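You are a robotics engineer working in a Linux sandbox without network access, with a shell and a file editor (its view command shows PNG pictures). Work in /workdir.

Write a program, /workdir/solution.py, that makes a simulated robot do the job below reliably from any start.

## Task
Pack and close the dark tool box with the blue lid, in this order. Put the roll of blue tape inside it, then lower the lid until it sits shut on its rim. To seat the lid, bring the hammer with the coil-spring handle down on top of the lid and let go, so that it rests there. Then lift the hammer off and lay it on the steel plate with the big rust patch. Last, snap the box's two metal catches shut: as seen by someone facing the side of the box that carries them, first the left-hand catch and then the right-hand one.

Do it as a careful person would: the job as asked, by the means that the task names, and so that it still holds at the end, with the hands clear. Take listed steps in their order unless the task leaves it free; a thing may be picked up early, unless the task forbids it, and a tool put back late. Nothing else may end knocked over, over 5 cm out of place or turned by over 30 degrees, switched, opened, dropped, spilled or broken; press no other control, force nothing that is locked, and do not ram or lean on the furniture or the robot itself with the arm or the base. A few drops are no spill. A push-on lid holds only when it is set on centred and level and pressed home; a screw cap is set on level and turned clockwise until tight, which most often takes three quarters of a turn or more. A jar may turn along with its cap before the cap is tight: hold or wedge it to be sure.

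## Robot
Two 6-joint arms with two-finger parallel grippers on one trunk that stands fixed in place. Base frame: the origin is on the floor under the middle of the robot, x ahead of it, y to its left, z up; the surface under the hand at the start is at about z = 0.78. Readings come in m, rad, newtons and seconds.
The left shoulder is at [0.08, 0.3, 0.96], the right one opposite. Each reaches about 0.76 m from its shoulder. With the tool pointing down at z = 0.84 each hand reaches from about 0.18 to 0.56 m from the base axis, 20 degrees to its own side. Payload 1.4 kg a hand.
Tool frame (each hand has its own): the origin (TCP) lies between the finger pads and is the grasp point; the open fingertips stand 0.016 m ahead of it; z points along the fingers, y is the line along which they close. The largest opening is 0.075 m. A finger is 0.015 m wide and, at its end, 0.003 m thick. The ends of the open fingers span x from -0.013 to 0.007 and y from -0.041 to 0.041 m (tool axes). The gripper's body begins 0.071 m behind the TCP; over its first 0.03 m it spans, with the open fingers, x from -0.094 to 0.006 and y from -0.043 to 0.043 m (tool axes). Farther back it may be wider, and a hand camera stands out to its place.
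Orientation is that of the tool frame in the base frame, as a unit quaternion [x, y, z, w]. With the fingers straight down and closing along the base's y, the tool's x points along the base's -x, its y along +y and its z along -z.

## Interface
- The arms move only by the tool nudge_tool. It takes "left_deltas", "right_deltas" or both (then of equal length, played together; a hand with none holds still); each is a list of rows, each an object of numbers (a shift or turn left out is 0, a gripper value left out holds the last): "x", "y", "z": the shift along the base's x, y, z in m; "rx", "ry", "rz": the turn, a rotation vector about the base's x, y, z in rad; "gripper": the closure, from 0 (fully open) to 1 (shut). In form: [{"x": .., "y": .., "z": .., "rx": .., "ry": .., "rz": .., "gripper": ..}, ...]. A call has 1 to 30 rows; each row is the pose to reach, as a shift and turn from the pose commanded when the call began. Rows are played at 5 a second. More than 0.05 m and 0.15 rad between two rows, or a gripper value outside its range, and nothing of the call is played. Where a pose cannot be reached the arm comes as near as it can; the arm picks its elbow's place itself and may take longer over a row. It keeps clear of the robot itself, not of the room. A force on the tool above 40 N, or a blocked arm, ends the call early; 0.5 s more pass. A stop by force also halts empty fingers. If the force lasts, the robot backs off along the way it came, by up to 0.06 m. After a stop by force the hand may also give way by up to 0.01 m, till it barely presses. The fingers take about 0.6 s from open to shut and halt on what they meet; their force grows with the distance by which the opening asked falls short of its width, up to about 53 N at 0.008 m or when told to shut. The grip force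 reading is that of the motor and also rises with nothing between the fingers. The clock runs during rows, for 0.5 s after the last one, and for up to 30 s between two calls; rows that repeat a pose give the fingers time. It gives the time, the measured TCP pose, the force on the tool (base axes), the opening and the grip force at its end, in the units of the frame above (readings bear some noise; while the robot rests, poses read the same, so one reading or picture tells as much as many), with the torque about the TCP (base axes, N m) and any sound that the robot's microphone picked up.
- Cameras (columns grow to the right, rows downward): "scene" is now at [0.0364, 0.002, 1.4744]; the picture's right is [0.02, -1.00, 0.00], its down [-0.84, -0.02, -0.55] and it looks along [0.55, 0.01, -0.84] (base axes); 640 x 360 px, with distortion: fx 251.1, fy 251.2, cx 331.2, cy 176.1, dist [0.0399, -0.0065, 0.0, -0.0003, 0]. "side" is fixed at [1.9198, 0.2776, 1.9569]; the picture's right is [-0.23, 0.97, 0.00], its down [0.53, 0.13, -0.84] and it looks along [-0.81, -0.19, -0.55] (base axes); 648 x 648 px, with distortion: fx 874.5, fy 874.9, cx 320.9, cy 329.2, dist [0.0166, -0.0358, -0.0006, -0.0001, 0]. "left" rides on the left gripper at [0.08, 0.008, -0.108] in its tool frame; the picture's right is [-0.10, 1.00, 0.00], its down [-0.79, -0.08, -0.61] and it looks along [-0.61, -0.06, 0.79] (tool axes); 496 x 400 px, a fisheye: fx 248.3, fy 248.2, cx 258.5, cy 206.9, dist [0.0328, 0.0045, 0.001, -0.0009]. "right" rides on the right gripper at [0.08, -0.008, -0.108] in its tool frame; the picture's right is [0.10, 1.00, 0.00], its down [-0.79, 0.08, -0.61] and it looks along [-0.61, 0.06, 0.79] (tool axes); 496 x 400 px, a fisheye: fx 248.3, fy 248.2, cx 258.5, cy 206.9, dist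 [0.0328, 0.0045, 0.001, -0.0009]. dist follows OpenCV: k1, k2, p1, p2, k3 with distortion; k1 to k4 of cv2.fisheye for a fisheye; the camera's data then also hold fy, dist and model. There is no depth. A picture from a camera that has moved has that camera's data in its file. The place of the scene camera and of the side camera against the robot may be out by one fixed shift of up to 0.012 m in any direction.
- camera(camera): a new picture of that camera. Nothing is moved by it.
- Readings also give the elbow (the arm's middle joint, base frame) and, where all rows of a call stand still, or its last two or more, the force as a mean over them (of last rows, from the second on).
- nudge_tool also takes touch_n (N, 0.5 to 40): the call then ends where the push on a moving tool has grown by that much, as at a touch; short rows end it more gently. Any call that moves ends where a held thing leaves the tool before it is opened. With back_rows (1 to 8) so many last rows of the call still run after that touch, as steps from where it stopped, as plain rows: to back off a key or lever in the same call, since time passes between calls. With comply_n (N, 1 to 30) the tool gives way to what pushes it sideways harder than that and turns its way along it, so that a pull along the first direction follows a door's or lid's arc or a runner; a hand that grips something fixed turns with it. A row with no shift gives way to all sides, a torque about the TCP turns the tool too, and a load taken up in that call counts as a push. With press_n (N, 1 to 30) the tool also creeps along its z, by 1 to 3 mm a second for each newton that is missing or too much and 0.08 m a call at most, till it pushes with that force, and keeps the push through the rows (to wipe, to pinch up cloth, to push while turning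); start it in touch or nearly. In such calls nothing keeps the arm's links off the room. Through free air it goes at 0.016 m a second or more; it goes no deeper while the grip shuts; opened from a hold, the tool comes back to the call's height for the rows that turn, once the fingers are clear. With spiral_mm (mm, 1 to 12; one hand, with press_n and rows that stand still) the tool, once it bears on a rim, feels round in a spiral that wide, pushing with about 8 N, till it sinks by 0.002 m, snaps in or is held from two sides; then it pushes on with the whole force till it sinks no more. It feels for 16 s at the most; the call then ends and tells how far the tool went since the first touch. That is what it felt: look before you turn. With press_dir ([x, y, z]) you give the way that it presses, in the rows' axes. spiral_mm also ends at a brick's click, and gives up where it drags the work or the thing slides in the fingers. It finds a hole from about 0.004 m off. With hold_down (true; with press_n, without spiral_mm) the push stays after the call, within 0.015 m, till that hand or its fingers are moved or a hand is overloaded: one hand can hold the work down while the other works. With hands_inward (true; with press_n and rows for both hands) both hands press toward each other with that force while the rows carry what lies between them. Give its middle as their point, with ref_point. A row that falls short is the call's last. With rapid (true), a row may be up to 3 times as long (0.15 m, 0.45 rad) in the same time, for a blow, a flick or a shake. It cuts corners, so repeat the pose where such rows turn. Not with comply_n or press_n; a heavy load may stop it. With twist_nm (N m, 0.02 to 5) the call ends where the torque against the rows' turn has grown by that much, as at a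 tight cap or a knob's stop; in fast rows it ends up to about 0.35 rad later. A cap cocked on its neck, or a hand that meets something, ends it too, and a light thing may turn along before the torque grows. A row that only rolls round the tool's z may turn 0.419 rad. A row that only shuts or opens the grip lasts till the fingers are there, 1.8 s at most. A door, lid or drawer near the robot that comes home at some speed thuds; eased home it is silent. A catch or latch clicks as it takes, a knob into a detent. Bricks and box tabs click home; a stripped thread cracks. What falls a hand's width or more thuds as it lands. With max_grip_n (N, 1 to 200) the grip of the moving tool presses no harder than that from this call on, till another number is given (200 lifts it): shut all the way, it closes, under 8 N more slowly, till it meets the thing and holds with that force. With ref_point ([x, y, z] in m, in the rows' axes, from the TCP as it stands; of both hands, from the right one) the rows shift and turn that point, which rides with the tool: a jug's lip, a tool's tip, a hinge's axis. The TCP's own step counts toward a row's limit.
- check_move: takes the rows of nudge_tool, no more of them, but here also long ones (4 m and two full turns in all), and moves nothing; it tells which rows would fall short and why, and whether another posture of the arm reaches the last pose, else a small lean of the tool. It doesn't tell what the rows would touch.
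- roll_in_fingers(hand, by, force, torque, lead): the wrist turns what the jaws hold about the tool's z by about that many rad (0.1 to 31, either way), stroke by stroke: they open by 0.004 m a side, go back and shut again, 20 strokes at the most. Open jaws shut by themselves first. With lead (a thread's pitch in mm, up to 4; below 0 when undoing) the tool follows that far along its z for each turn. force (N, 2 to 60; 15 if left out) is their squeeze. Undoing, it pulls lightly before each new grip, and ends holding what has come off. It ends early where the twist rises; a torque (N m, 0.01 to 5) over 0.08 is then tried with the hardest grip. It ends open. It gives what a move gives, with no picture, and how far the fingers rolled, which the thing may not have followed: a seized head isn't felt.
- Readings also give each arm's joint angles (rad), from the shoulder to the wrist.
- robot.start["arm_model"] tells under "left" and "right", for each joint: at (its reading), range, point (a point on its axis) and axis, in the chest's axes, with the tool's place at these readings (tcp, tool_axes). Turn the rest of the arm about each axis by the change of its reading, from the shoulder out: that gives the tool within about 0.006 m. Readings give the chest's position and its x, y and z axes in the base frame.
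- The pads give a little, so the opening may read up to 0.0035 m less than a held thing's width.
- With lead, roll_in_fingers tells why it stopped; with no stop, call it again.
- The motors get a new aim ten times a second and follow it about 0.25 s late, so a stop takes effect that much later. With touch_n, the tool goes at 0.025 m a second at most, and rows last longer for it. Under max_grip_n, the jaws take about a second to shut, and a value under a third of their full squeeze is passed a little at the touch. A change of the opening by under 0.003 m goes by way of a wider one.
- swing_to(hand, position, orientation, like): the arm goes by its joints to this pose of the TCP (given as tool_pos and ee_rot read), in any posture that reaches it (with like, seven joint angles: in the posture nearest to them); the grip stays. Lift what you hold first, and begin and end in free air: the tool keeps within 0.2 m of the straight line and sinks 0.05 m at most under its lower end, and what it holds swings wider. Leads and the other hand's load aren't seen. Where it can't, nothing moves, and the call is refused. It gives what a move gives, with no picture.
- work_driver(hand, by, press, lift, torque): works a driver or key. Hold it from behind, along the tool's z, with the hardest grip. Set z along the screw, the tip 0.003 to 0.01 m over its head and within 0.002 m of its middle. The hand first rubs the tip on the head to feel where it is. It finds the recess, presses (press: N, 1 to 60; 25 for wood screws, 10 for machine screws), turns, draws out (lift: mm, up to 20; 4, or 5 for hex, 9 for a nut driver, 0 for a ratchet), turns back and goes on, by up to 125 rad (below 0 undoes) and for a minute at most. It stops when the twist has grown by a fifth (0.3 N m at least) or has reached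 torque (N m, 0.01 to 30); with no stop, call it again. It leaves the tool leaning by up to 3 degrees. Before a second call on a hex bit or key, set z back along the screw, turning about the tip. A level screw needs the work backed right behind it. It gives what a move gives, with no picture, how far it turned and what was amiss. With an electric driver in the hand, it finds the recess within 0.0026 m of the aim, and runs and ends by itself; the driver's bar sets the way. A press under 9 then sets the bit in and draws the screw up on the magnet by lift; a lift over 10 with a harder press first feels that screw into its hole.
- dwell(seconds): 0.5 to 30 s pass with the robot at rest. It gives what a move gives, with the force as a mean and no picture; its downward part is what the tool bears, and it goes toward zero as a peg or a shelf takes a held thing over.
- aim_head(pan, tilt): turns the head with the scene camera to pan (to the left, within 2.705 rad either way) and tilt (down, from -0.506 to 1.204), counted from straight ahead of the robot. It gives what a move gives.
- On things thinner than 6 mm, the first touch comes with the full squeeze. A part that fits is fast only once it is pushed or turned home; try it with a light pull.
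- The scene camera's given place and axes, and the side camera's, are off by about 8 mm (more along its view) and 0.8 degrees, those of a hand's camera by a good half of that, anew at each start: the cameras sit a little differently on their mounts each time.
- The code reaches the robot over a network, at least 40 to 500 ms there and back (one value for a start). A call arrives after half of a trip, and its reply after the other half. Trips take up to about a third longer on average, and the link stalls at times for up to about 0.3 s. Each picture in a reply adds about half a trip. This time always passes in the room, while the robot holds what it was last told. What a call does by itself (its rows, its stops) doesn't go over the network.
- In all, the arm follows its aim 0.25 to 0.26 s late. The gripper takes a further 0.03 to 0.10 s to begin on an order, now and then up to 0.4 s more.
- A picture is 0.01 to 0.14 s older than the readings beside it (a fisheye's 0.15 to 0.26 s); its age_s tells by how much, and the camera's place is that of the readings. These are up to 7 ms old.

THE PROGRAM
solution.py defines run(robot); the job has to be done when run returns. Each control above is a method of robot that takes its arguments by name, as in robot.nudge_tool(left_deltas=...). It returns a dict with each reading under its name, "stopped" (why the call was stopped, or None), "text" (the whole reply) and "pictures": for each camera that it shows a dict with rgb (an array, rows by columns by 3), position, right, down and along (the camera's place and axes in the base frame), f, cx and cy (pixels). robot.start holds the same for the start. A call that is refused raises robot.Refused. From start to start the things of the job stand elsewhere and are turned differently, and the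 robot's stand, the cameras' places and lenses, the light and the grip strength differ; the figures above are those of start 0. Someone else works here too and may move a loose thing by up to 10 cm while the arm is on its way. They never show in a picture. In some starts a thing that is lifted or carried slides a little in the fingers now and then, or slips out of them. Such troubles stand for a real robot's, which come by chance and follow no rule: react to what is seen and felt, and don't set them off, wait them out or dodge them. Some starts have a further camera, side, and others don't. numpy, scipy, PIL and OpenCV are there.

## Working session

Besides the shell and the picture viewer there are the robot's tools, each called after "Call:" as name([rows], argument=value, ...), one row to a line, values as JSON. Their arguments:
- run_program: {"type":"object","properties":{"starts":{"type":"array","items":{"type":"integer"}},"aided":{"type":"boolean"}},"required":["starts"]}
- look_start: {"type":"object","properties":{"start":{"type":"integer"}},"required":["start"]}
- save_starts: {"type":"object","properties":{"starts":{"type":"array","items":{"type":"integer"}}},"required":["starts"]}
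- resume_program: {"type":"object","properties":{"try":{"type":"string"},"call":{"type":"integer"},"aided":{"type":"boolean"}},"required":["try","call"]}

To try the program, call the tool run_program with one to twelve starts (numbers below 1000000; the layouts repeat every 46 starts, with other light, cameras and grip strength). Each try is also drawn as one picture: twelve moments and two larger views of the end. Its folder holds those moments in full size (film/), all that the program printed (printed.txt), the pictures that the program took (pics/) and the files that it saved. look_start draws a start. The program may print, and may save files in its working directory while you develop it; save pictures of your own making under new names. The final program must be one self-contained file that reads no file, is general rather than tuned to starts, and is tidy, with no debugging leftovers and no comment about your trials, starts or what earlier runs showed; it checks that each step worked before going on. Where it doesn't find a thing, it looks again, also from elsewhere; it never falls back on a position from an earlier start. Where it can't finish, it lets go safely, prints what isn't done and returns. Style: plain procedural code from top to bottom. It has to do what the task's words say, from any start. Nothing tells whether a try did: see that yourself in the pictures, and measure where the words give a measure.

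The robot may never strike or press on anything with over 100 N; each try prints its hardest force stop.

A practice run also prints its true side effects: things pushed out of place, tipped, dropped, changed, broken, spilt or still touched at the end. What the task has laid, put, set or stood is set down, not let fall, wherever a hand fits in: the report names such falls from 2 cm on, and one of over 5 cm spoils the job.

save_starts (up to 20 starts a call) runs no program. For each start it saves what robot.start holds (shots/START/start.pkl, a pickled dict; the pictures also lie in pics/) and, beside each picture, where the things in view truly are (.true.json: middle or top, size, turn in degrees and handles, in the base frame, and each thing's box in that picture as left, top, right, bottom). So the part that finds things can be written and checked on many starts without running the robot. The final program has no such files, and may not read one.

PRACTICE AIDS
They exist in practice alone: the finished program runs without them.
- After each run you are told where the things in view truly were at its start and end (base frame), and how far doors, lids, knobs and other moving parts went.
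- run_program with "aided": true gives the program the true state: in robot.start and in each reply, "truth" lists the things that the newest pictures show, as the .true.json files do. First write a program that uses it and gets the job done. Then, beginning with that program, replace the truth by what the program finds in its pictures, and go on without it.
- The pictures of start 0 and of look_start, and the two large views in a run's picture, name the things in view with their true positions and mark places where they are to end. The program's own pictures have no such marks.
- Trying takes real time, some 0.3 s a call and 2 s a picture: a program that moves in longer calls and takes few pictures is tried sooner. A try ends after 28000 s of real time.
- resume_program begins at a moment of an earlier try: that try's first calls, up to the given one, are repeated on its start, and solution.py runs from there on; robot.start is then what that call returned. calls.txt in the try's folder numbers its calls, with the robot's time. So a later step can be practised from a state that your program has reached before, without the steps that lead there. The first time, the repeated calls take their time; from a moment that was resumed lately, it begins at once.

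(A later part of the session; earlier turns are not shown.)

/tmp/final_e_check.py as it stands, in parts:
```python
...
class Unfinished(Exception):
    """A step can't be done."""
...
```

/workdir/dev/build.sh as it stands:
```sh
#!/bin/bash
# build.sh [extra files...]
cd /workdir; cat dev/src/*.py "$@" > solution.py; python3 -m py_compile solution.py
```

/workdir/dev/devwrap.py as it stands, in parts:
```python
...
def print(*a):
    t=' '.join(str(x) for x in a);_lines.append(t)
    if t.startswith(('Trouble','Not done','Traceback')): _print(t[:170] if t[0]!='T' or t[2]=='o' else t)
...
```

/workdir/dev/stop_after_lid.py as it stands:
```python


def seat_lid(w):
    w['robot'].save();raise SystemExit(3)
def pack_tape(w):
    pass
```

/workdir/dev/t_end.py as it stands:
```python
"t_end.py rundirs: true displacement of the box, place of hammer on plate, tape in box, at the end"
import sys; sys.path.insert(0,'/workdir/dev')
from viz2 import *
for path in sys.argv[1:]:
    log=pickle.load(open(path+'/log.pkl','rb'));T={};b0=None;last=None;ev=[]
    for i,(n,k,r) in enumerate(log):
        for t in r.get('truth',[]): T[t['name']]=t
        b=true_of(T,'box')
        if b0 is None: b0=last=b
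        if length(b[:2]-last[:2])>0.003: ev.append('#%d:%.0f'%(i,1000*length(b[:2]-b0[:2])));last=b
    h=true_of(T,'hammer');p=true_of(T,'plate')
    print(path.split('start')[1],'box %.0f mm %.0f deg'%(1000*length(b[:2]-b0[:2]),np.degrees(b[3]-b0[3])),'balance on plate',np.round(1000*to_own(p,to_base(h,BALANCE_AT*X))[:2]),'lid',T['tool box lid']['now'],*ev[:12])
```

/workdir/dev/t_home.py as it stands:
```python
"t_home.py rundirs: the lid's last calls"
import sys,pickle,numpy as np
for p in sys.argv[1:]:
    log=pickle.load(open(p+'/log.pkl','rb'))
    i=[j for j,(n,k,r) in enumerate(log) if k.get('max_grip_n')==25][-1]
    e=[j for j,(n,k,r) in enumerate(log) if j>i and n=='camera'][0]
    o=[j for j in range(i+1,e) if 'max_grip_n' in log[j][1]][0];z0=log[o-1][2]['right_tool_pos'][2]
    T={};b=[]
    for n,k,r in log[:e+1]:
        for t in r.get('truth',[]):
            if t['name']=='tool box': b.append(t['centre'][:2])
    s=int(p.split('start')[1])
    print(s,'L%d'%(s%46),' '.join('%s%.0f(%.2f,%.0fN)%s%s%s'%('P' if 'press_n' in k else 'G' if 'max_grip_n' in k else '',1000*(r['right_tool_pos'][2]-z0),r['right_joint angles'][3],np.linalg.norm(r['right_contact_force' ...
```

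Call:
run_program(starts=[9521,45,213,2,31,19], aided=true)

```text
start 9521: the program did not end by itself; ended at 68 s after 29 calls; force stops 0; side effects: none; picture: runs/038_start9521/film.png
truly, at the start (base frame, m): masking tape middle [0.313, 0.232, 0.792], turned 90.0 degrees; tool box middle [0.52, 0.063, 0.841], turned 180.0 degrees; tool box lid middle [0.52, -0.112, 0.998], turned to 105.0 degrees (shut 0.0, open 105.0); chipping hammer middle [0.47, 0.359, 0.794], turned -180.0 degrees; rusty base plate middle [0.4, -0.358, 0.784], turned 173.0 degrees; left tool box catch middle [0.632, 0.193, 0.879], turned to 90.0 degrees (shut 0.0, open 90.0); right tool box catch middle [0.408, 0.193, 0.879], turned to 90.0 degrees (shut 0.0, open 90.0); fine grinding disc middle [0.498, 0.52, 0.789], turned 120.0 degrees; tube offcut middle [0.51, -0.52, 0.792], turned 110.0 degrees; tube offcut middle [0.595, -0.5, 0.792], turned -170.0 degrees; small bolt middle [0.414, 0.6, 0.784], turned 90.0 degrees; small bolt middle [0.374, 0.6, 0.784], turned 90.0 degrees; tube offcut middle [0.55, -0.585, 0.792], turned 150.0 degrees; wire brush middle [0.65, 0.55, 0.8], turned 90.0 degrees; fibre sanding disc middle [0.518, 0.681, 0.782], turned 120.0 degrees; fibre sanding disc middle [0.509, 0.691, 0.784], turned 160.0 degrees
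truly, at the end (base frame, m): masking tape middle [0.313, 0.232, 0.792], turned 90.0 degrees; tool box middle [0.522, 0.064, 0.842], turned -180.0 degrees; tool box lid middle [0.522, 0.066, 0.947], turned to -0.0 degrees (shut 0.0, open 105.0); chipping hammer middle [0.47, 0.359, 0.794], turned -180.0 degrees; rusty base plate middle [0.4, -0.358, 0.784], turned 173.0 degrees; left tool box catch middle [0.633, 0.195, 0.879], turned to 90.0 degrees (shut 0.0, open 90.0); right tool box catch middle [0.409, 0.193, 0.879], turned to 90.0 degrees (shut 0.0, open 90.0); small bolt middle [0.374, 0.6, 0.784], turned 90.0 degrees; vice jaw middle [0.198, -0.76, 0.85], slid to -0.0 (shut 0.0, open 0.08); socket switch middle [0.274, 0.745, 0.834], turned to 10.0 degrees (shut -10.0, open 10.0); small bolt middle [0.414, 0.6, 0.784], turned 90.0 degrees; vice screw bar middle [0.123, -0.76, 0.826], turned to -0.0 degrees (shut 0.0, open 200.0); fine grinding disc middle [0.498, 0.52, 0.789], turned 120.0 degrees; tube offcut middle [0.51, -0.52, 0.792], turned 110.0 degrees; fibre sanding disc middle [0.509, 0.691, 0.784], turned 160.0 degrees; fibre sanding disc middle [0.518, 0.681, 0.782], turned 120.0 degrees
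truly, parts that move: tool box lid turns from 0 (shut) to 105 (open) degrees: 105 at the start, -0 to 105 on the way, -0 at the end; left tool box catch turns from 0 (shut) to 90 (open) degrees: 90 at the start, 90 to 90 on the way, 90 at the end; right tool box catch turns from 0 (shut) to 90 (open) degrees: 90 at the start, 90 to 90 on the way, 90 at the end; socket switch turns from -10 (shut) to 10 (open) degrees: 10 at the start, 10 to 10 on the way, 10 at the end; vice jaw slides from 0 (shut) to 80 (open) mm: -0 at the start, -0 to -0 on the way, -0 at the end; spindle lock button slides from 0 (shut) to 4 (open) mm: -0 at the start, -0 to -0 on the way, -0 at the end; vice screw bar turns from 0 (shut) to 200 (open) degrees: -0 at the start, -0 to -0 on the way, -0 at the end

start 45: the program did not end by itself; ended at 68 s after 29 calls; force stops 0; side effects: none; picture: runs/038_start45/film.png
truly, at the start (base frame, m): masking tape middle [0.313, 0.232, 0.792], turned 90.0 degrees; tool box middle [0.52, 0.063, 0.841], turned 180.0 degrees; tool box lid middle [0.52, -0.112, 0.998], turned to 105.0 degrees (shut 0.0, open 105.0); chipping hammer middle [0.47, 0.359, 0.794], turned -180.0 degrees; rusty base plate middle [0.4, -0.358, 0.784], turned 173.0 degrees; left tool box catch middle [0.632, 0.193, 0.879], turned to 90.0 degrees (shut 0.0, open 90.0); right tool box catch middle [0.408, 0.193, 0.879], turned to 90.0 degrees (shut 0.0, open 90.0); fine grinding disc middle [0.498, 0.52, 0.789], turned 120.0 degrees; tube offcut middle [0.51, -0.52, 0.792], turned 110.0 degrees; tube offcut middle [0.595, -0.5, 0.792], turned -170.0 degrees; small bolt middle [0.414, 0.6, 0.784], turned 90.0 degrees; small bolt middle [0.374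, 0.6, 0.784], turned 90.0 degrees; tube offcut middle [0.55, -0.585, 0.792], turned 150.0 degrees; wire brush middle [0.65, 0.55, 0.8], turned 90.0 degrees; fibre sanding disc middle [0.518, 0.681, 0.782], turned 120.0 degrees; fibre sanding disc middle [0.509, 0.691, 0.784], turned 160.0 degrees
truly, at the end (base frame, m): masking tape middle [0.313, 0.232, 0.792], turned 90.0 degrees; tool box middle [0.523, 0.066, 0.842], turned -179.0 degrees; tool box lid middle [0.523, 0.068, 0.947], turned to -0.0 degrees (shut 0.0, open 105.0); chipping hammer middle [0.47, 0.359, 0.794], turned -180.0 degrees; rusty base plate middle [0.4, -0.358, 0.784], turned 173.0 degrees; left tool box catch middle [0.634, 0.197, 0.879], turned to 90.0 degrees (shut 0.0, open 90.0); right tool box catch middle [0.41, 0.194, 0.879], turned to 90.0 degrees (shut 0.0, open 90.0); small bolt middle [0.374, 0.6, 0.784], turned 90.0 degrees; vice jaw middle [0.198, -0.76, 0.85], slid to -0.0 (shut 0.0, open 0.08); socket switch middle [0.274, 0.745, 0.834], turned to 10.0 degrees (shut -10.0, open 10.0); small bolt middle [0.414, 0.6, 0.784], turned 90.0 degrees; vice screw bar middle [0.123, -0.76, 0.826], turned to -0.0 degrees (shut 0.0, open 200.0); fine grinding disc middle [0.498, 0.52, 0.789], turned 120.0 degrees; tube offcut middle [0.51, -0.52, 0.792], turned 110.0 degrees; fibre sanding disc middle [0.509, 0.691, 0.784], turned 160.0 degrees; fibre sanding disc middle [0.518, 0.681, 0.782], turned 120.0 degrees
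truly, parts that move: tool box lid turns from 0 (shut) to 105 (open) degrees: 105 at the start, -0 to 105 on the way, -0 at the end; left tool box catch turns from 0 (shut) to 90 (open) degrees: 90 at the start, 90 to 90 on the way, 90 at the end; right tool box catch turns from 0 (shut) to 90 (open) degrees: 90 at the start, 90 to 90 on the way, 90 at the end; socket switch turns from -10 (shut) to 10 (open) degrees: 10 at the start, 10 to 10 on the way, 10 at the end; vice jaw slides from 0 (shut) to 80 (open) mm: -0 at the start, -0 to -0 on the way, -0 at the end; vice screw bar turns from 0 (shut) to 200 (open) degrees: -0 at the start, -0 to -0 on the way, -0 at the end; spindle lock button slides from 0 (shut) to 4 (open) mm: -0 at the start, -0 to -0 on the way, -0 at the end

start 213: the program did not end by itself; ended at 62 s after 28 calls; force stops 0; side effects: none; picture: runs/038_start213/film.png
truly, at the start (base frame, m): masking tape middle [0.308, 0.072, 0.792], turned -47.0 degrees; tool box middle [0.654, 0.052, 0.841], turned 160.0 degrees; tool box lid middle [0.593, -0.112, 0.998], turned to 105.0 degrees (shut 0.0, open 105.0); chipping hammer middle [0.455, 0.354, 0.794], turned -20.0 degrees; rusty base plate middle [0.453, -0.232, 0.784], turned -103.0 degrees; left tool box catch middle [0.804, 0.134, 0.879], turned to 90.0 degrees (shut 0.0, open 90.0); right tool box catch middle [0.594, 0.212, 0.879], turned to 90.0 degrees (shut 0.0, open 90.0); tube offcut middle [0.51, -0.47, 0.792], turned 110.0 degrees; tube offcut middle [0.595, -0.45, 0.792], turned -170.0 degrees; tube offcut middle [0.55, -0.535, 0.792], turned 150.0 degrees; fine grinding disc middle [0.498, 0.57, 0.789], turned 120.0 degrees; small bolt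 middle [0.374, 0.65, 0.784], turned 90.0 degrees; small bolt middle [0.414, 0.65, 0.784], turned 90.0 degrees; offcut tin middle [0.55, -0.67, 0.835], turned 90.0 degrees; coarse grinding disc middle [0.807, 0.333, 0.797], turned -171.0 degrees; wire brush middle [0.65, 0.6, 0.8], turned 90.0 degrees
truly, at the end (base frame, m): masking tape middle [0.308, 0.072, 0.792], turned -47.0 degrees; tool box middle [0.645, 0.04, 0.841], turned 156.0 degrees; tool box lid middle [0.646, 0.041, 0.947], turned to -0.0 degrees (shut 0.0, open 105.0); chipping hammer middle [0.455, 0.354, 0.794], turned -20.0 degrees; rusty base plate middle [0.453, -0.232, 0.784], turned -103.0 degrees; left tool box catch middle [0.8, 0.112, 0.879], turned to 90.0 degrees (shut 0.0, open 90.0); right tool box catch middle [0.595, 0.203, 0.879], turned to 90.0 degrees (shut 0.0, open 90.0); vice jaw middle [0.198, -0.71, 0.85], slid to -0.0 (shut 0.0, open 0.08); vice screw bar middle [0.123, -0.71, 0.826], turned to -0.0 degrees (shut 0.0, open 200.0); small bolt middle [0.374, 0.65, 0.784], turned 90.0 degrees; socket switch middle [0.274, 0.795, 0.834], turned to 10.0 degrees (shut -10.0, open 10.0); small bolt middle [0.414, 0.65, 0.784], turned 90.0 degrees; tube offcut middle [0.51, -0.47, 0.792], turned 110.0 degrees; fine grinding disc middle [0.498, 0.57, 0.789], turned 120.0 degrees; tube offcut middle [0.55, -0.535, 0.792], turned 150.0 degrees; offcut tin middle [0.55, -0.67, 0.835], turned 90.0 degrees
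truly, parts that move: tool box lid turns from 0 (shut) to 105 (open) degrees: 105 at the start, -0 to 105 on the way, -0 at the end; left tool box catch turns from 0 (shut) to 90 (open) degrees: 90 at the start, 90 to 90 on the way, 90 at the end; right tool box catch turns from 0 (shut) to 90 (open) degrees: 90 at the start, 90 to 90 on the way, 90 at the end; socket switch turns from -10 (shut) to 10 (open) degrees: 10 at the start, 10 to 10 on the way, 10 at the end; vice jaw slides from 0 (shut) to 80 (open) mm: -0 at the start, -0 to -0 on the way, -0 at the end; vice screw bar turns from 0 (shut) to 200 (open) degrees: -0 at the start, -0 to -0 on the way, -0 at the end; spindle lock button slides from 0 (shut) to 4 (open) mm: -0 at the start, -0 to -0 on the way, -0 at the end; grinder switch slides from 0 (shut) to 10 (open) mm: -0 at the start, -0 to -0 on the way, -0 at the end

start 2: the program did not end by itself; ended at 74 s after 30 calls; force stops 0; side effects: none; picture: runs/038_start2/film.png
truly, at the start (base frame, m): masking tape middle [0.344, 0.015, 0.792], turned -102.0 degrees; tool box middle [0.643, -0.091, 0.841], turned 168.0 degrees; tool box lid middle [0.605, -0.261, 0.998], turned to 105.0 degrees (shut 0.0, open 105.0); chipping hammer middle [0.457, 0.253, 0.794], turned -19.0 degrees; rusty base plate middle [0.513, -0.391, 0.784], turned -152.0 degrees; left tool box catch middle [0.78, 0.011, 0.879], turned to 90.0 degrees (shut 0.0, open 90.0); right tool box catch middle [0.562, 0.06, 0.879], turned to 90.0 degrees (shut 0.0, open 90.0); fine grinding disc middle [0.498, 0.47, 0.789], turned 120.0 degrees; small bolt middle [0.414, 0.55, 0.784], turned 90.0 degrees; small bolt middle [0.374, 0.55, 0.784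], turned 90.0 degrees; tube offcut middle [0.51, -0.57, 0.792], turned 110.0 degrees; wire brush middle [0.65, 0.5, 0.8], turned 90.0 degrees; fibre sanding disc middle [0.518, 0.631, 0.782], turned 120.0 degrees; fibre sanding disc middle [0.509, 0.641, 0.784], turned 160.0 degrees; tube offcut middle [0.595, -0.55, 0.792], turned -170.0 degrees; flat file middle [0.73, 0.508, 0.789], turned 90.0 degrees
truly, at the end (base frame, m): masking tape middle [0.344, 0.015, 0.792], turned -102.0 degrees; tool box middle [0.645, -0.09, 0.841], turned 168.0 degrees; tool box lid middle [0.645, -0.088, 0.947], turned to -0.0 degrees (shut 0.0, open 105.0); chipping hammer middle [0.457, 0.253, 0.794], turned -19.0 degrees; rusty base plate middle [0.513, -0.391, 0.784], turned -152.0 degrees; left tool box catch middle [0.782, 0.013, 0.879], turned to 90.0 degrees (shut 0.0, open 90.0); right tool box catch middle [0.563, 0.06, 0.879], turned to 90.0 degrees (shut 0.0, open 90.0); socket switch middle [0.274, 0.695, 0.834], turned to 10.0 degrees (shut -10.0, open 10.0); small bolt middle [0.374, 0.55, 0.784], turned 90.0 degrees; small bolt middle [0.414, 0.55, 0.784], turned 90.0 degrees; vice jaw middle [0.198, -0.81, 0.85], slid to -0.0 (shut 0.0, open 0.08); fine grinding disc middle [0.498, 0.47, 0.789], turned 120.0 degrees; vice screw bar middle [0.123, -0.81, 0.826], turned to -0.0 degrees (shut 0.0, open 200.0); tube offcut middle [0.51, -0.57, 0.792], turned 110.0 degrees; fibre sanding disc middle [0.509, 0.641, 0.784], turned 160.0 degrees; fibre sanding disc middle [0.518, 0.631, 0.782], turned 120.0 degrees
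truly, parts that move: tool box lid turns from 0 (shut) to 105 (open) degrees: 105 at the start, -0 to 105 on the way, -0 at the end; left tool box catch turns from 0 (shut) to 90 (open) degrees: 90 at the start, 90 to 90 on the way, 90 at the end; right tool box catch turns from 0 (shut) to 90 (open) degrees: 90 at the start, 90 to 90 on the way, 90 at the end; socket switch turns from -10 (shut) to 10 (open) degrees: 10 at the start, 10 to 10 on the way, 10 at the end; vice jaw slides from 0 (shut) to 80 (open) mm: -0 at the start, -0 to -0 on the way, -0 at the end; vice screw bar turns from 0 (shut) to 200 (open) degrees: -0 at the start, -0 to -0 on the way, -0 at the end; spindle lock button slides from 0 (shut) to 4 (open) mm: -0 at the start, -0 to -0 on the way, -0 at the end

start 31: the program did not end by itself; ended at 71 s after 31 calls; force stops 0; side effects: none; picture: runs/038_start31/film.png
truly, at the start (base frame, m): masking tape middle [0.263, 0.054, 0.792], turned -75.0 degrees; tool box middle [0.62, -0.008, 0.841], turned 169.0 degrees; tool box lid middle [0.585, -0.179, 0.998], turned to 105.0 degrees (shut 0.0, open 105.0); chipping hammer middle [0.536, 0.226, 0.794], turned -180.0 degrees; rusty base plate middle [0.487, -0.291, 0.784], turned -33.0 degrees; left tool box catch middle [0.755, 0.097, 0.879], turned to 90.0 degrees (shut 0.0, open 90.0); right tool box catch middle [0.536, 0.141, 0.879], turned to 90.0 degrees (shut 0.0, open 90.0); fine grinding disc middle [0.448, 0.47, 0.789], turned 120.0 degrees; small bolt middle [0.364, 0.55, 0.784], turned 90.0 degrees; small bolt middle [0.324, 0.55, 0.784], turned 90.0 degrees; tube offcut middle [0.46, -0.57, 0.792], turned 110.0 degrees; tube offcut middle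 [0.545, -0.55, 0.792], turned -170.0 degrees; wire brush middle [0.6, 0.5, 0.8], turned 90.0 degrees; fibre sanding disc middle [0.468, 0.631, 0.782], turned 120.0 degrees; fibre sanding disc middle [0.459, 0.641, 0.784], turned 160.0 degrees; flat file middle [0.68, 0.508, 0.789], turned 90.0 degrees
truly, at the end (base frame, m): masking tape middle [0.263, 0.054, 0.792], turned -75.0 degrees; tool box middle [0.612, -0.014, 0.842], turned 167.0 degrees; tool box lid middle [0.613, -0.012, 0.947], turned to -0.0 degrees (shut 0.0, open 105.0); chipping hammer middle [0.536, 0.226, 0.794], turned -180.0 degrees; rusty base plate middle [0.487, -0.291, 0.784], turned -33.0 degrees; left tool box catch middle [0.75, 0.087, 0.879], turned to 90.0 degrees (shut 0.0, open 90.0); right tool box catch middle [0.532, 0.138, 0.879], turned to 90.0 degrees (shut 0.0, open 90.0); small bolt middle [0.324, 0.55, 0.784], turned 90.0 degrees; socket switch middle [0.224, 0.695, 0.834], turned to 10.0 degrees (shut -10.0, open 10.0); small bolt middle [0.364, 0.55, 0.784], turned 90.0 degrees; fine grinding disc middle [0.448, 0.47, 0.789], turned 120.0 degrees; tube offcut middle [0.46, -0.57, 0.792], turned 110.0 degrees; fibre sanding disc middle [0.459, 0.641, 0.784], turned 160.0 degrees; fibre sanding disc middle [0.468, 0.631, 0.782], turned 120.0 degrees; vice jaw middle [0.148, -0.81, 0.85], slid to -0.0 (shut 0.0, open 0.08); tube offcut middle [0.5, -0.635, 0.792], turned 150.0 degrees
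truly, parts that move: tool box lid turns from 0 (shut) to 105 (open) degrees: 105 at the start, -0 to 105 on the way, -0 at the end; left tool box catch turns from 0 (shut) to 90 (open) degrees: 90 at the start, 90 to 90 on the way, 90 at the end; right tool box catch turns from 0 (shut) to 90 (open) degrees: 90 at the start, 90 to 90 on the way, 90 at the end; socket switch turns from -10 (shut) to 10 (open) degrees: 10 at the start, 10 to 10 on the way, 10 at the end; vice jaw slides from 0 (shut) to 80 (open) mm: -0 at the start, -0 to -0 on the way, -0 at the end; vice screw bar turns from 0 (shut) to 200 (open) degrees: -0 at the start, -0 to -0 on the way, -0 at the end; spindle lock button slides from 0 (shut) to 4 (open) mm: -0 at the start, -0 to -0 on the way, -0 at the end; grinder switch slides from 0 (shut) to 10 (open) mm: -0 at the start, -0 to -0 on the way, -0 at the end

start 19: the program did not end by itself; ended at 72 s after 30 calls; force stops 0; side effects: none; picture: runs/038_start19/film.png
truly, at the start (base frame, m): masking tape middle [0.311, 0.18, 0.792], turned -155.0 degrees; tool box middle [0.683, -0.066, 0.841], turned -166.0 degrees; tool box lid middle [0.725, -0.235, 0.998], turned to 105.0 degrees (shut 0.0, open 105.0); chipping hammer middle [0.652, 0.247, 0.794], turned -83.0 degrees; rusty base plate middle [0.501, -0.391, 0.784], turned 17.0 degrees; left tool box catch middle [0.76, 0.087, 0.879], turned to 90.0 degrees (shut 0.0, open 90.0); right tool box catch middle [0.543, 0.033, 0.879], turned to 90.0 degrees (shut 0.0, open 90.0); fine grinding disc middle [0.548, 0.52, 0.789], turned 120.0 degrees; small bolt middle [0.424, 0.6, 0.784], turned 90.0 degrees; small bolt middle [0.464, 0.6, 0.784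], turned 90.0 degrees; tube offcut middle [0.645, -0.5, 0.792], turned -170.0 degrees; wire brush middle [0.7, 0.55, 0.8], turned 90.0 degrees; fibre sanding disc middle [0.568, 0.681, 0.782], turned 120.0 degrees; fibre sanding disc middle [0.559, 0.691, 0.784], turned 160.0 degrees
truly, at the end (base frame, m): masking tape middle [0.311, 0.18, 0.792], turned -155.0 degrees; tool box middle [0.681, -0.066, 0.841], turned -166.0 degrees; tool box lid middle [0.681, -0.064, 0.947], turned to -0.0 degrees (shut 0.0, open 105.0); chipping hammer middle [0.652, 0.247, 0.794], turned -83.0 degrees; rusty base plate middle [0.501, -0.391, 0.784], turned 17.0 degrees; left tool box catch middle [0.76, 0.086, 0.879], turned to 90.0 degrees (shut 0.0, open 90.0); right tool box catch middle [0.542, 0.033, 0.879], turned to 90.0 degrees (shut 0.0, open 90.0); vice jaw middle [0.248, -0.76, 0.85], slid to -0.0 (shut 0.0, open 0.08); socket switch middle [0.324, 0.745, 0.834], turned to 10.0 degrees (shut -10.0, open 10.0); vice screw bar middle [0.173, -0.76, 0.826], turned to -0.0 degrees (shut 0.0, open 200.0); small bolt middle [0.424, 0.6, 0.784], turned 90.0 degrees; small bolt middle [0.464, 0.6, 0.784], turned 90.0 degrees; tube offcut middle [0.56, -0.52, 0.792], turned 110.0 degrees; fine grinding disc middle [0.548, 0.52, 0.789], turned 120.0 degrees; tube offcut middle [0.6, -0.585, 0.792], turned 150.0 degrees; fibre sanding disc middle [0.559, 0.691, 0.784], turned 160.0 degrees
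truly, parts that move: tool box lid turns from 0 (shut) to 105 (open) degrees: 105 at the start, -0 to 105 on the way, -0 at the end; left tool box catch turns from 0 (shut) to 90 (open) degrees: 90 at the start, 90 to 90 on the way, 90 at the end; right tool box catch turns from 0 (shut) to 90 (open) degrees: 90 at the start, 90 to 90 on the way, 90 at the end; vice jaw slides from 0 (shut) to 80 (open) mm: -0 at the start, -0 to -0 on the way, -0 at the end; vice screw bar turns from 0 (shut) to 200 (open) degrees: -0 at the start, -0 to -0 on the way, -0 at the end; socket switch turns from -10 (shut) to 10 (open) degrees: 10 at the start, 10 to 10 on the way, 10 at the end; spindle lock button slides from 0 (shut) to 4 (open) mm: -0 at the start, -0 to -0 on the way, -0 at the end
```

```bash
cd /workdir; python3 dev/t_home.py runs/038*; grep -h "sight right\|plan_lid" runs/038*/dev.txt; echo; for p in runs/031_start213 runs/031_start31 runs/029_start351 runs/018_start45 runs/022_start443 runs/021_start397; do python3 dev/t_home.py $p; done
```

```text
19 L19 35(0.76,4N) 29(0.78,5N) 22(0.78,7N) 12(0.80,11N) 2(0.81,4N) 1(0.80,9N) P0(0.84,8N) P0(0.86,8N) G3(0.86,2N)REACH 41(1.10,14N) 88(0.94,9N) box [-2.  0.]
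2 L2 36(1.27,12N) 30(1.20,9N) 24(1.14,6N) 15(1.06,2N) 2(0.99,7N) 1(0.91,10N) P0(0.93,7N) P0(0.94,7N) G3(0.96,4N) 49(0.94,5N) 82(0.90,3N) box [2. 1.]
213 L29 35(0.92,5N) 26(0.84,4N) 1(0.78,12N)THUD 1(0.74,10N) P0(0.77,5N) P0(0.81,7N) G8(0.81,2N) 50(0.91,2N) 75(0.89,3N) box [ -9. -12.]
31 L31 42(1.25,4N) 38(1.17,5N) 32(1.09,2N) 25(1.00,7N) 19(0.90,3N) 13(0.79,9N) 5(0.65,14N) P1(0.72,15N)THUD P0(0.76,9N) G3(0.76,9N) 46(0.83,7N) 80(0.78,4N) box [-8. -6.]
45 L45 28(1.33,3N) 17(1.25,7N) 7(1.16,11N) 0(1.06,9N) 0(0.94,15N) P0(0.97,8N) P0(0.99,8N) G3(1.00,4N) 55(0.92,3N) 84(0.84,4N) box [3. 3.]
9521 L45 26(1.35,10N) 17(1.27,9N) 7(1.17,3N) 0(1.08,3N) 0(0.99,10N) P-0(1.02,7N) P0(1.02,8N) G2(1.03,5N) 56(0.95,10N) 86(0.89,7N) box [2. 1.]
   plan_lid 1s 2.69 [-0.045  0.85  -0.112  0.004  0.059]
   #13 t28 sight right box [0.62] err [0 6 1 0] lid 1.83
   plan_lid 1s 0.42 [-0.045  0.725 -0.134 -0.001  0.204]
   #13 t29 sight right box [0.58] err [ 9  3 -1 -1] lid 1.83
   plan_lid 1s 1.25 [-0.045  0.732 -0.181 -0.012  0.629]
   #13 t26 sight right box [0.59] err [ 0  3 10 -2] lid 1.83
   plan_lid 1s 0.46 [-0.045  0.716 -0.168  0.001  0.252]
   #13 t26 sight right box [0.51] err [-11  -3  16  -1] lid 1.83
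   plan_lid 1s 0.27 [-0.045  0.645 -0.201  0.     0.153]
   #13 t27 sight right box [0.66] err [15  6 -3 -1] lid 1.83
   plan_lid 1s 0.26 [-0.045  0.649 -0.195 -0.     0.149]
   #13 t27 sight right box [0.7] err [12  7 -3  0] lid 1.83

213 L29 28(0.88,8N) 0(0.74,10N)THUD -0(0.41,10N) P0(0.47,9N) G7(0.46,6N) 39(0.67,2N) 82(0.61,8N) box [ 0. -1.]
31 L31 39(1.19,6N) 25(0.99,5N) 6(0.64,6N) P0(0.71,9N)THUD G3(0.71,2N) 52(0.63,3N) 90(0.55,11N) box [-7. -5.]
351 L29 30(0.87,13N) 0(0.72,12N)THUD 0(0.30,6N) P0(0.43,8N) G7(0.43,4N) 37(0.67,13N) 85(0.58,3N) box [2. 0.]
45 L45 17(1.23,11N) -1(0.99,14N)THUD 0(0.46,8N) P0(0.53,8N) G1(0.53,3N) 41(0.29,0N)REACH 38(0.33,3N)REACH 54(0.31,6N)REACH box [2. 2.]
443 L29 25(0.83,14N) 1(0.64,12N)THUD 1(0.30,6N)REACH P0(0.43,7N) G7(0.43,4N) 34(0.64,2N) 86(0.59,6N) box [1. 0.]
397 L29 28(0.90,13N) 1(0.77,12N)THUD 1(0.44,6N) P0(0.47,6N) G7(0.45,7N) 42(0.67,11N) 89(0.58,11N) box [-1. -2.]
```

```bash
cd /workdir; cat > dev/t_home2.py <<'EOF'
import sys,pickle,numpy as np
from scipy.spatial.transform import Rotation
np.set_printoptions(precision=3,suppress=True,linewidth=200)
for p in sys.argv[1:]:
    log=pickle.load(open(p+'/log.pkl','rb'));print(p)
    i=[j for j,(n,k,r) in enumerate(log) if k.get('max_grip_n')==25][-1]
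    e=[j for j,(n,k,r) in enumerate(log) if j>i and n=='camera'][0]
    for j in range(i-4,e+1):
        n,k,r=log[j];T={t['name']:t for t in r.get('truth',[])}
        b=T.get('tool box',{});l=T.get('tool box lid',{})
        print(j,r.get('time'),len(k.get('right_deltas',[])),'press' if 'press_n' in k else '',r.get('right_tool_pos'),r.get('right_contact_force'),r.get('right_width'),b.get('centre'),b.get('yaw'),l.get('now'),r.get('heard') or '')
EOF
python3 dev/t_home2.py runs/038_start213 runs/031_start213 runs/038_start31; grep -h "sight right box" runs/031_start213/dev.txt | head -1
```

```text
runs/038_start213
13 None 0  None None None [0.654, 0.052, 0.841] 160.0 105.0 
14 28.5 4  [0.5048, -0.1254, 0.9963] [-2.2, -1.2, 0.6] 0.0551 [0.654, 0.052, 0.841] 160.0 105.0 
15 30.3 6  [0.5358, -0.1165, 0.9997] [-6.9, -2.2, 2.3] 0.0551 [0.655, 0.052, 0.841] 160.0 103.6 
16 32.5 8  [0.5546, -0.0857, 1.0202] [-0.5, -1.9, -3.4] 0.0551 [0.656, 0.053, 0.841] 160.0 85.7 
17 35.0 1  [0.5558, -0.0848, 1.0266] [-1.9, -1.8, 0.7] 0.0237 [0.656, 0.053, 0.841] 160.0 85.7 
18 39.2 18  [0.6016, 0.0355, 1.0268] [-3.0, -2.7, -2.0] 0.0227 [0.656, 0.053, 0.841] 160.0 24.4 
19 42.9 13  [0.6063, 0.046, 1.0185] [-1.2, -2.4, -3.3] 0.0222 [0.655, 0.053, 0.842] 160.0 16.7 
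20 46.1 13  [0.5994, 0.0515, 0.9933] [-8.0, -6.1, -6.3] 0.0207 [0.639, 0.035, 0.842] 157.0 -0.0 thud
21 49.3 13  [0.5989, 0.0535, 0.9928] [-7.3, -6.5, -1.4] 0.021 [0.639, 0.035, 0.842] 157.0 -0.0 
22 51.5 8 press [0.6026, 0.0557, 0.9923] [2.5, 1.6, 3.8] 0.0205 [0.642, 0.038, 0.841] 156.0 -0.0 
23 53.2 5 press [0.6049, 0.0578, 0.992] [4.6, 2.5, 4.9] 0.0202 [0.645, 0.04, 0.841] 156.0 -0.0 
24 54.2 1  [0.6105, 0.0607, 0.9998] [0.1, 0.4, 2.3] 0.045 [0.645, 0.04, 0.841] 156.0 -0.0 
25 56.0 6  [0.5797, 0.0507, 1.0425] [1.5, -0.7, -0.4] 0.045 [0.645, 0.04, 0.841] 156.0 -0.0 
26 57.4 4  [0.5748, 0.0509, 1.0667] [1.9, 1.7, -0.4] 0.045 [0.645, 0.04, 0.841] 156.0 -0.0 
27 62.0 20  [0.216, -0.5191, 1.034] [3.9, -3.1, 4.2] 0.045 [0.645, 0.04, 0.841] 156.0 -0.0 
28 None 0  None None None [0.645, 0.04, 0.841] 156.0 -0.0 
runs/031_start213
41 None 0  None None None [0.654, 0.052, 0.841] 160.0 105.0 
42 82.0 4  [0.5063, -0.1264, 0.9947] [-4.1, -1.4, 2.0] 0.0552 [0.654, 0.052, 0.841] 160.0 105.0 
43 83.8 6  [0.5372, -0.1164, 0.9986] [-5.1, -2.4, -0.5] 0.0552 [0.655, 0.053, 0.841] 160.0 103.7 
44 86.0 8  [0.5559, -0.0858, 1.0191] [-1.0, -2.2, -2.1] 0.0552 [0.656, 0.053, 0.841] 160.0 85.7 
45 88.6 1  [0.557, -0.0851, 1.0268] [-0.2, -2.0, -1.1] 0.0234 [0.656, 0.053, 0.841] 160.0 85.7 
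46 93.0 19  [0.6057, 0.0423, 1.0213] [-4.5, -4.9, -3.9] 0.0224 [0.655, 0.053, 0.841] 160.0 19.1 
47 95.2 8  [0.6038, 0.0578, 0.9933] [-7.1, -5.3, -4.2] 0.0207 [0.643, 0.041, 0.841] 158.0 -0.0 thud
48 100.0 21  [0.6126, 0.0696, 0.993] [-7.2, -6.6, 1.6] 0.0204 [0.652, 0.049, 0.842] 156.0 -0.0 
49 101.8 6 press [0.6147, 0.0718, 0.9931] [4.3, 4.2, 7.0] 0.0204 [0.654, 0.051, 0.841] 156.0 -0.0 
50 102.8 1  [0.6218, 0.0782, 1.0004] [4.2, 1.1, 3.7] 0.0452 [0.654, 0.051, 0.841] 156.0 -0.0 
51 104.7 6  [0.5848, 0.0674, 1.0322] [1.8, 1.1, -1.1] 0.0454 [0.654, 0.051, 0.841] 156.0 -0.0 
52 106.3 5  [0.5882, 0.0701, 1.0746] [-4.4, -4.7, -4.8] 0.0454 [0.654, 0.051, 0.841] 156.0 -0.0 
53 111.1 21  [0.2165, -0.5189, 1.0309] [1.7, -1.2, 4.1] 0.0454 [0.654, 0.051, 0.841] 156.0 -0.0 
54 None 0  None None None [0.654, 0.051, 0.841] 156.0 -0.0 
runs/038_start31
13 None 0  None None None [0.62, -0.008, 0.841] 169.0 105.0 
14 28.2 4  [0.496, -0.2129, 0.993] [-3.3, 0.4, -2.2] 0.0548 [0.62, -0.008, 0.841] 169.0 105.0 
15 30.0 6  [0.5227, -0.2018, 1.0076] [-8.2, -2.2, 2.0] 0.055 [0.621, -0.008, 0.841] 169.0 103.8 
16 32.2 8  [0.5372, -0.168, 1.0338] [-1.0, -2.9, -2.0] 0.0552 [0.621, -0.008, 0.841] 169.0 85.5 
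17 34.6 1  [0.538, -0.1661, 1.0383] [0.3, -1.1, -0.5] 0.0234 [0.621, -0.008, 0.841] 169.0 84.6 
18 39.0 19  [0.5658, -0.0437, 1.0389] [-2.1, -2.6, -3.0] 0.0217 [0.612, -0.014, 0.842] 167.0 27.1 
19 42.2 13  [0.5673, -0.0359, 1.0343] [-2.8, -2.7, -2.6] 0.0217 [0.612, -0.014, 0.841] 167.0 23.4 
20 45.4 13  [0.5694, -0.028, 1.0289] [0.5, -1.7, -1.1] 0.0221 [0.612, -0.014, 0.841] 167.0 19.5 
21 48.6 13  [0.5713, -0.0194, 1.0217] [-4.9, -3.4, -3.5] 0.0222 [0.612, -0.014, 0.841] 167.0 14.8 
22 51.9 13  [0.573, -0.0132, 1.0159] [2.7, -0.8, -0.6] 0.0222 [0.612, -0.014, 0.841] 167.0 11.1 
23 55.1 13  [0.5746, -0.0072, 1.0095] [-7.0, -5.1, -3.7] 0.0222 [0.612, -0.014, 0.841] 167.0 7.7 
24 58.3 13  [0.5772, 0.0007, 1.0015] [-9.7, -8.2, -6.0] 0.0223 [0.612, -0.014, 0.841] 167.0 2.7 
25 60.5 8 press [0.5777, 0.0026, 0.9974] [10.6, 7.8, 6.3] 0.0219 [0.612, -0.014, 0.841] 167.0 -0.0 thud
26 62.1 5 press [0.5773, 0.0028, 0.9966] [5.6, 3.5, 6.2] 0.0219 [0.612, -0.014, 0.841] 167.0 -0.0 
27 63.1 1  [0.5794, 0.0091, 0.9993] [5.8, 3.3, 5.5] 0.0451 [0.612, -0.014, 0.841] 167.0 -0.0 
28 65.1 7  [0.5405, -0.0012, 1.0428] [5.3, 3.5, 2.2] 0.0454 [0.612, -0.014, 0.842] 167.0 -0.0 
29 66.5 4  [0.548, 0.0062, 1.0761] [-2.7, -1.8, -2.8] 0.0454 [0.612, -0.014, 0.842] 167.0 -0.0 
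30 70.9 19  [0.2148, -0.5177, 1.0283] [2.6, -1.5, 2.2] 0.0454 [0.612, -0.014, 0.842] 167.0 -0.0 
31 None 0  None None None [0.612, -0.014, 0.842] 167.0 -0.0 
   #41 t80 sight right box [0.64] err [ 0  3 10 -2] lid 1.83
```

```bash
cd /workdir; python3 dev/t_end.py runs/031_start* runs/029_start351 runs/029_start213 runs/025_start489 runs/022_start443 runs/022_start489 runs/021_start397 runs/016_start31 runs/015_start31 2>&1 | cut -c1-200
```

```text
1 box 1 mm 0 deg balance on plate [19. -5.] lid -0.0
186 box 5 mm 14 deg balance on plate [ 2. -0.] lid -0.0 #156:8 #157:12 #158:26 #172:21 #173:16 #174:8 #175:1 #176:4
213 box 9 mm 15 deg balance on plate [27. -9.] lid -0.0 #47:16 #48:4 #122:0 #151:4 #153:9 #154:16 #155:24 #156:31 #157:35 #172:30 #173:20 #175:11
26 box 1 mm 0 deg balance on plate [ 5. -6.] lid -0.0
31 box 8 mm 7 deg balance on plate [-9. -2.] lid -0.0 #47:9 #126:5 #128:9 #129:13 #144:7 #145:5 #146:7
793761 box 7 mm 17 deg balance on plate [-8.  5.] lid -0.0 #47:8 #123:4 #125:10 #126:18 #127:27 #128:36 #143:30 #144:24 #145:16 #146:9
351 box 13 mm 17 deg balance on plate [28. -5.] lid -0.0 #46:9 #47:1 #150:4 #152:11 #153:14 #154:20 #155:29 #156:37 #172:30 #173:18 #174:12 #175:10
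213 box 9 mm 16 deg balance on plate [ 25. -10.] lid -0.0 #45:13 #46:4 #47:1 #150:6 #151:9 #152:16 #153:23 #154:33 #155:37 #170:33 #171:26 #172:16
489 box 11 mm 16 deg balance on plate [19. -5.] lid -0.0 #46:15 #47:6 #152:2 #154:3 #155:7 #156:13 #157:21 #158:30 #159:33 #174:26 #175:15 #176:7
443 box 11 mm 17 deg balance on plate [23. 10.] lid -0.0 #65:3 #68:12 #69:5 #70:1 #156:6 #157:9 #158:14 #159:19 #160:29 #161:36 #176:31 #177:26
489 box 7 mm 16 deg balance on plate [14. 18.] lid -0.0 #66:15 #67:8 #68:4 #145:0 #146:3 #148:9 #149:20 #150:28 #165:23 #166:11 #167:8 #168:1
397 box 19 mm 18 deg balance on plate [-11.  -7.] lid -0.0 #78:15 #79:3 #211:2 #213:7 #215:12 #216:23 #217:29 #218:39 #233:31 #234:25 #235:14 #236:12
31 box 9 mm -2 deg balance on plate [  3. -10.] lid -0.0 #45:9
31 box 7 mm -2 deg balance on plate [-122.  313.] lid -0.0 #57:7
```

```bash
cd /workdir; cat > dev/fake_stop.py <<'EOF'


_nudge0=nudge;_faked=[]
def nudge(w,hand,rows,**o):
    if hand=='right' and not _faked and abs(rows[0].get('gripper',9)-0.4)<1e-6:
        _faked.append(1);_nudge0(w,hand,[{'gripper':0.68}],**o);print('fake stop');raise Unfinished('fake stop')
    return _nudge0(w,hand,rows,**o)
EOF
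dev/build.sh dev/devwrap.py dev/stop_after_lid.py dev/fake_stop.py
```

```text
(no output)
```

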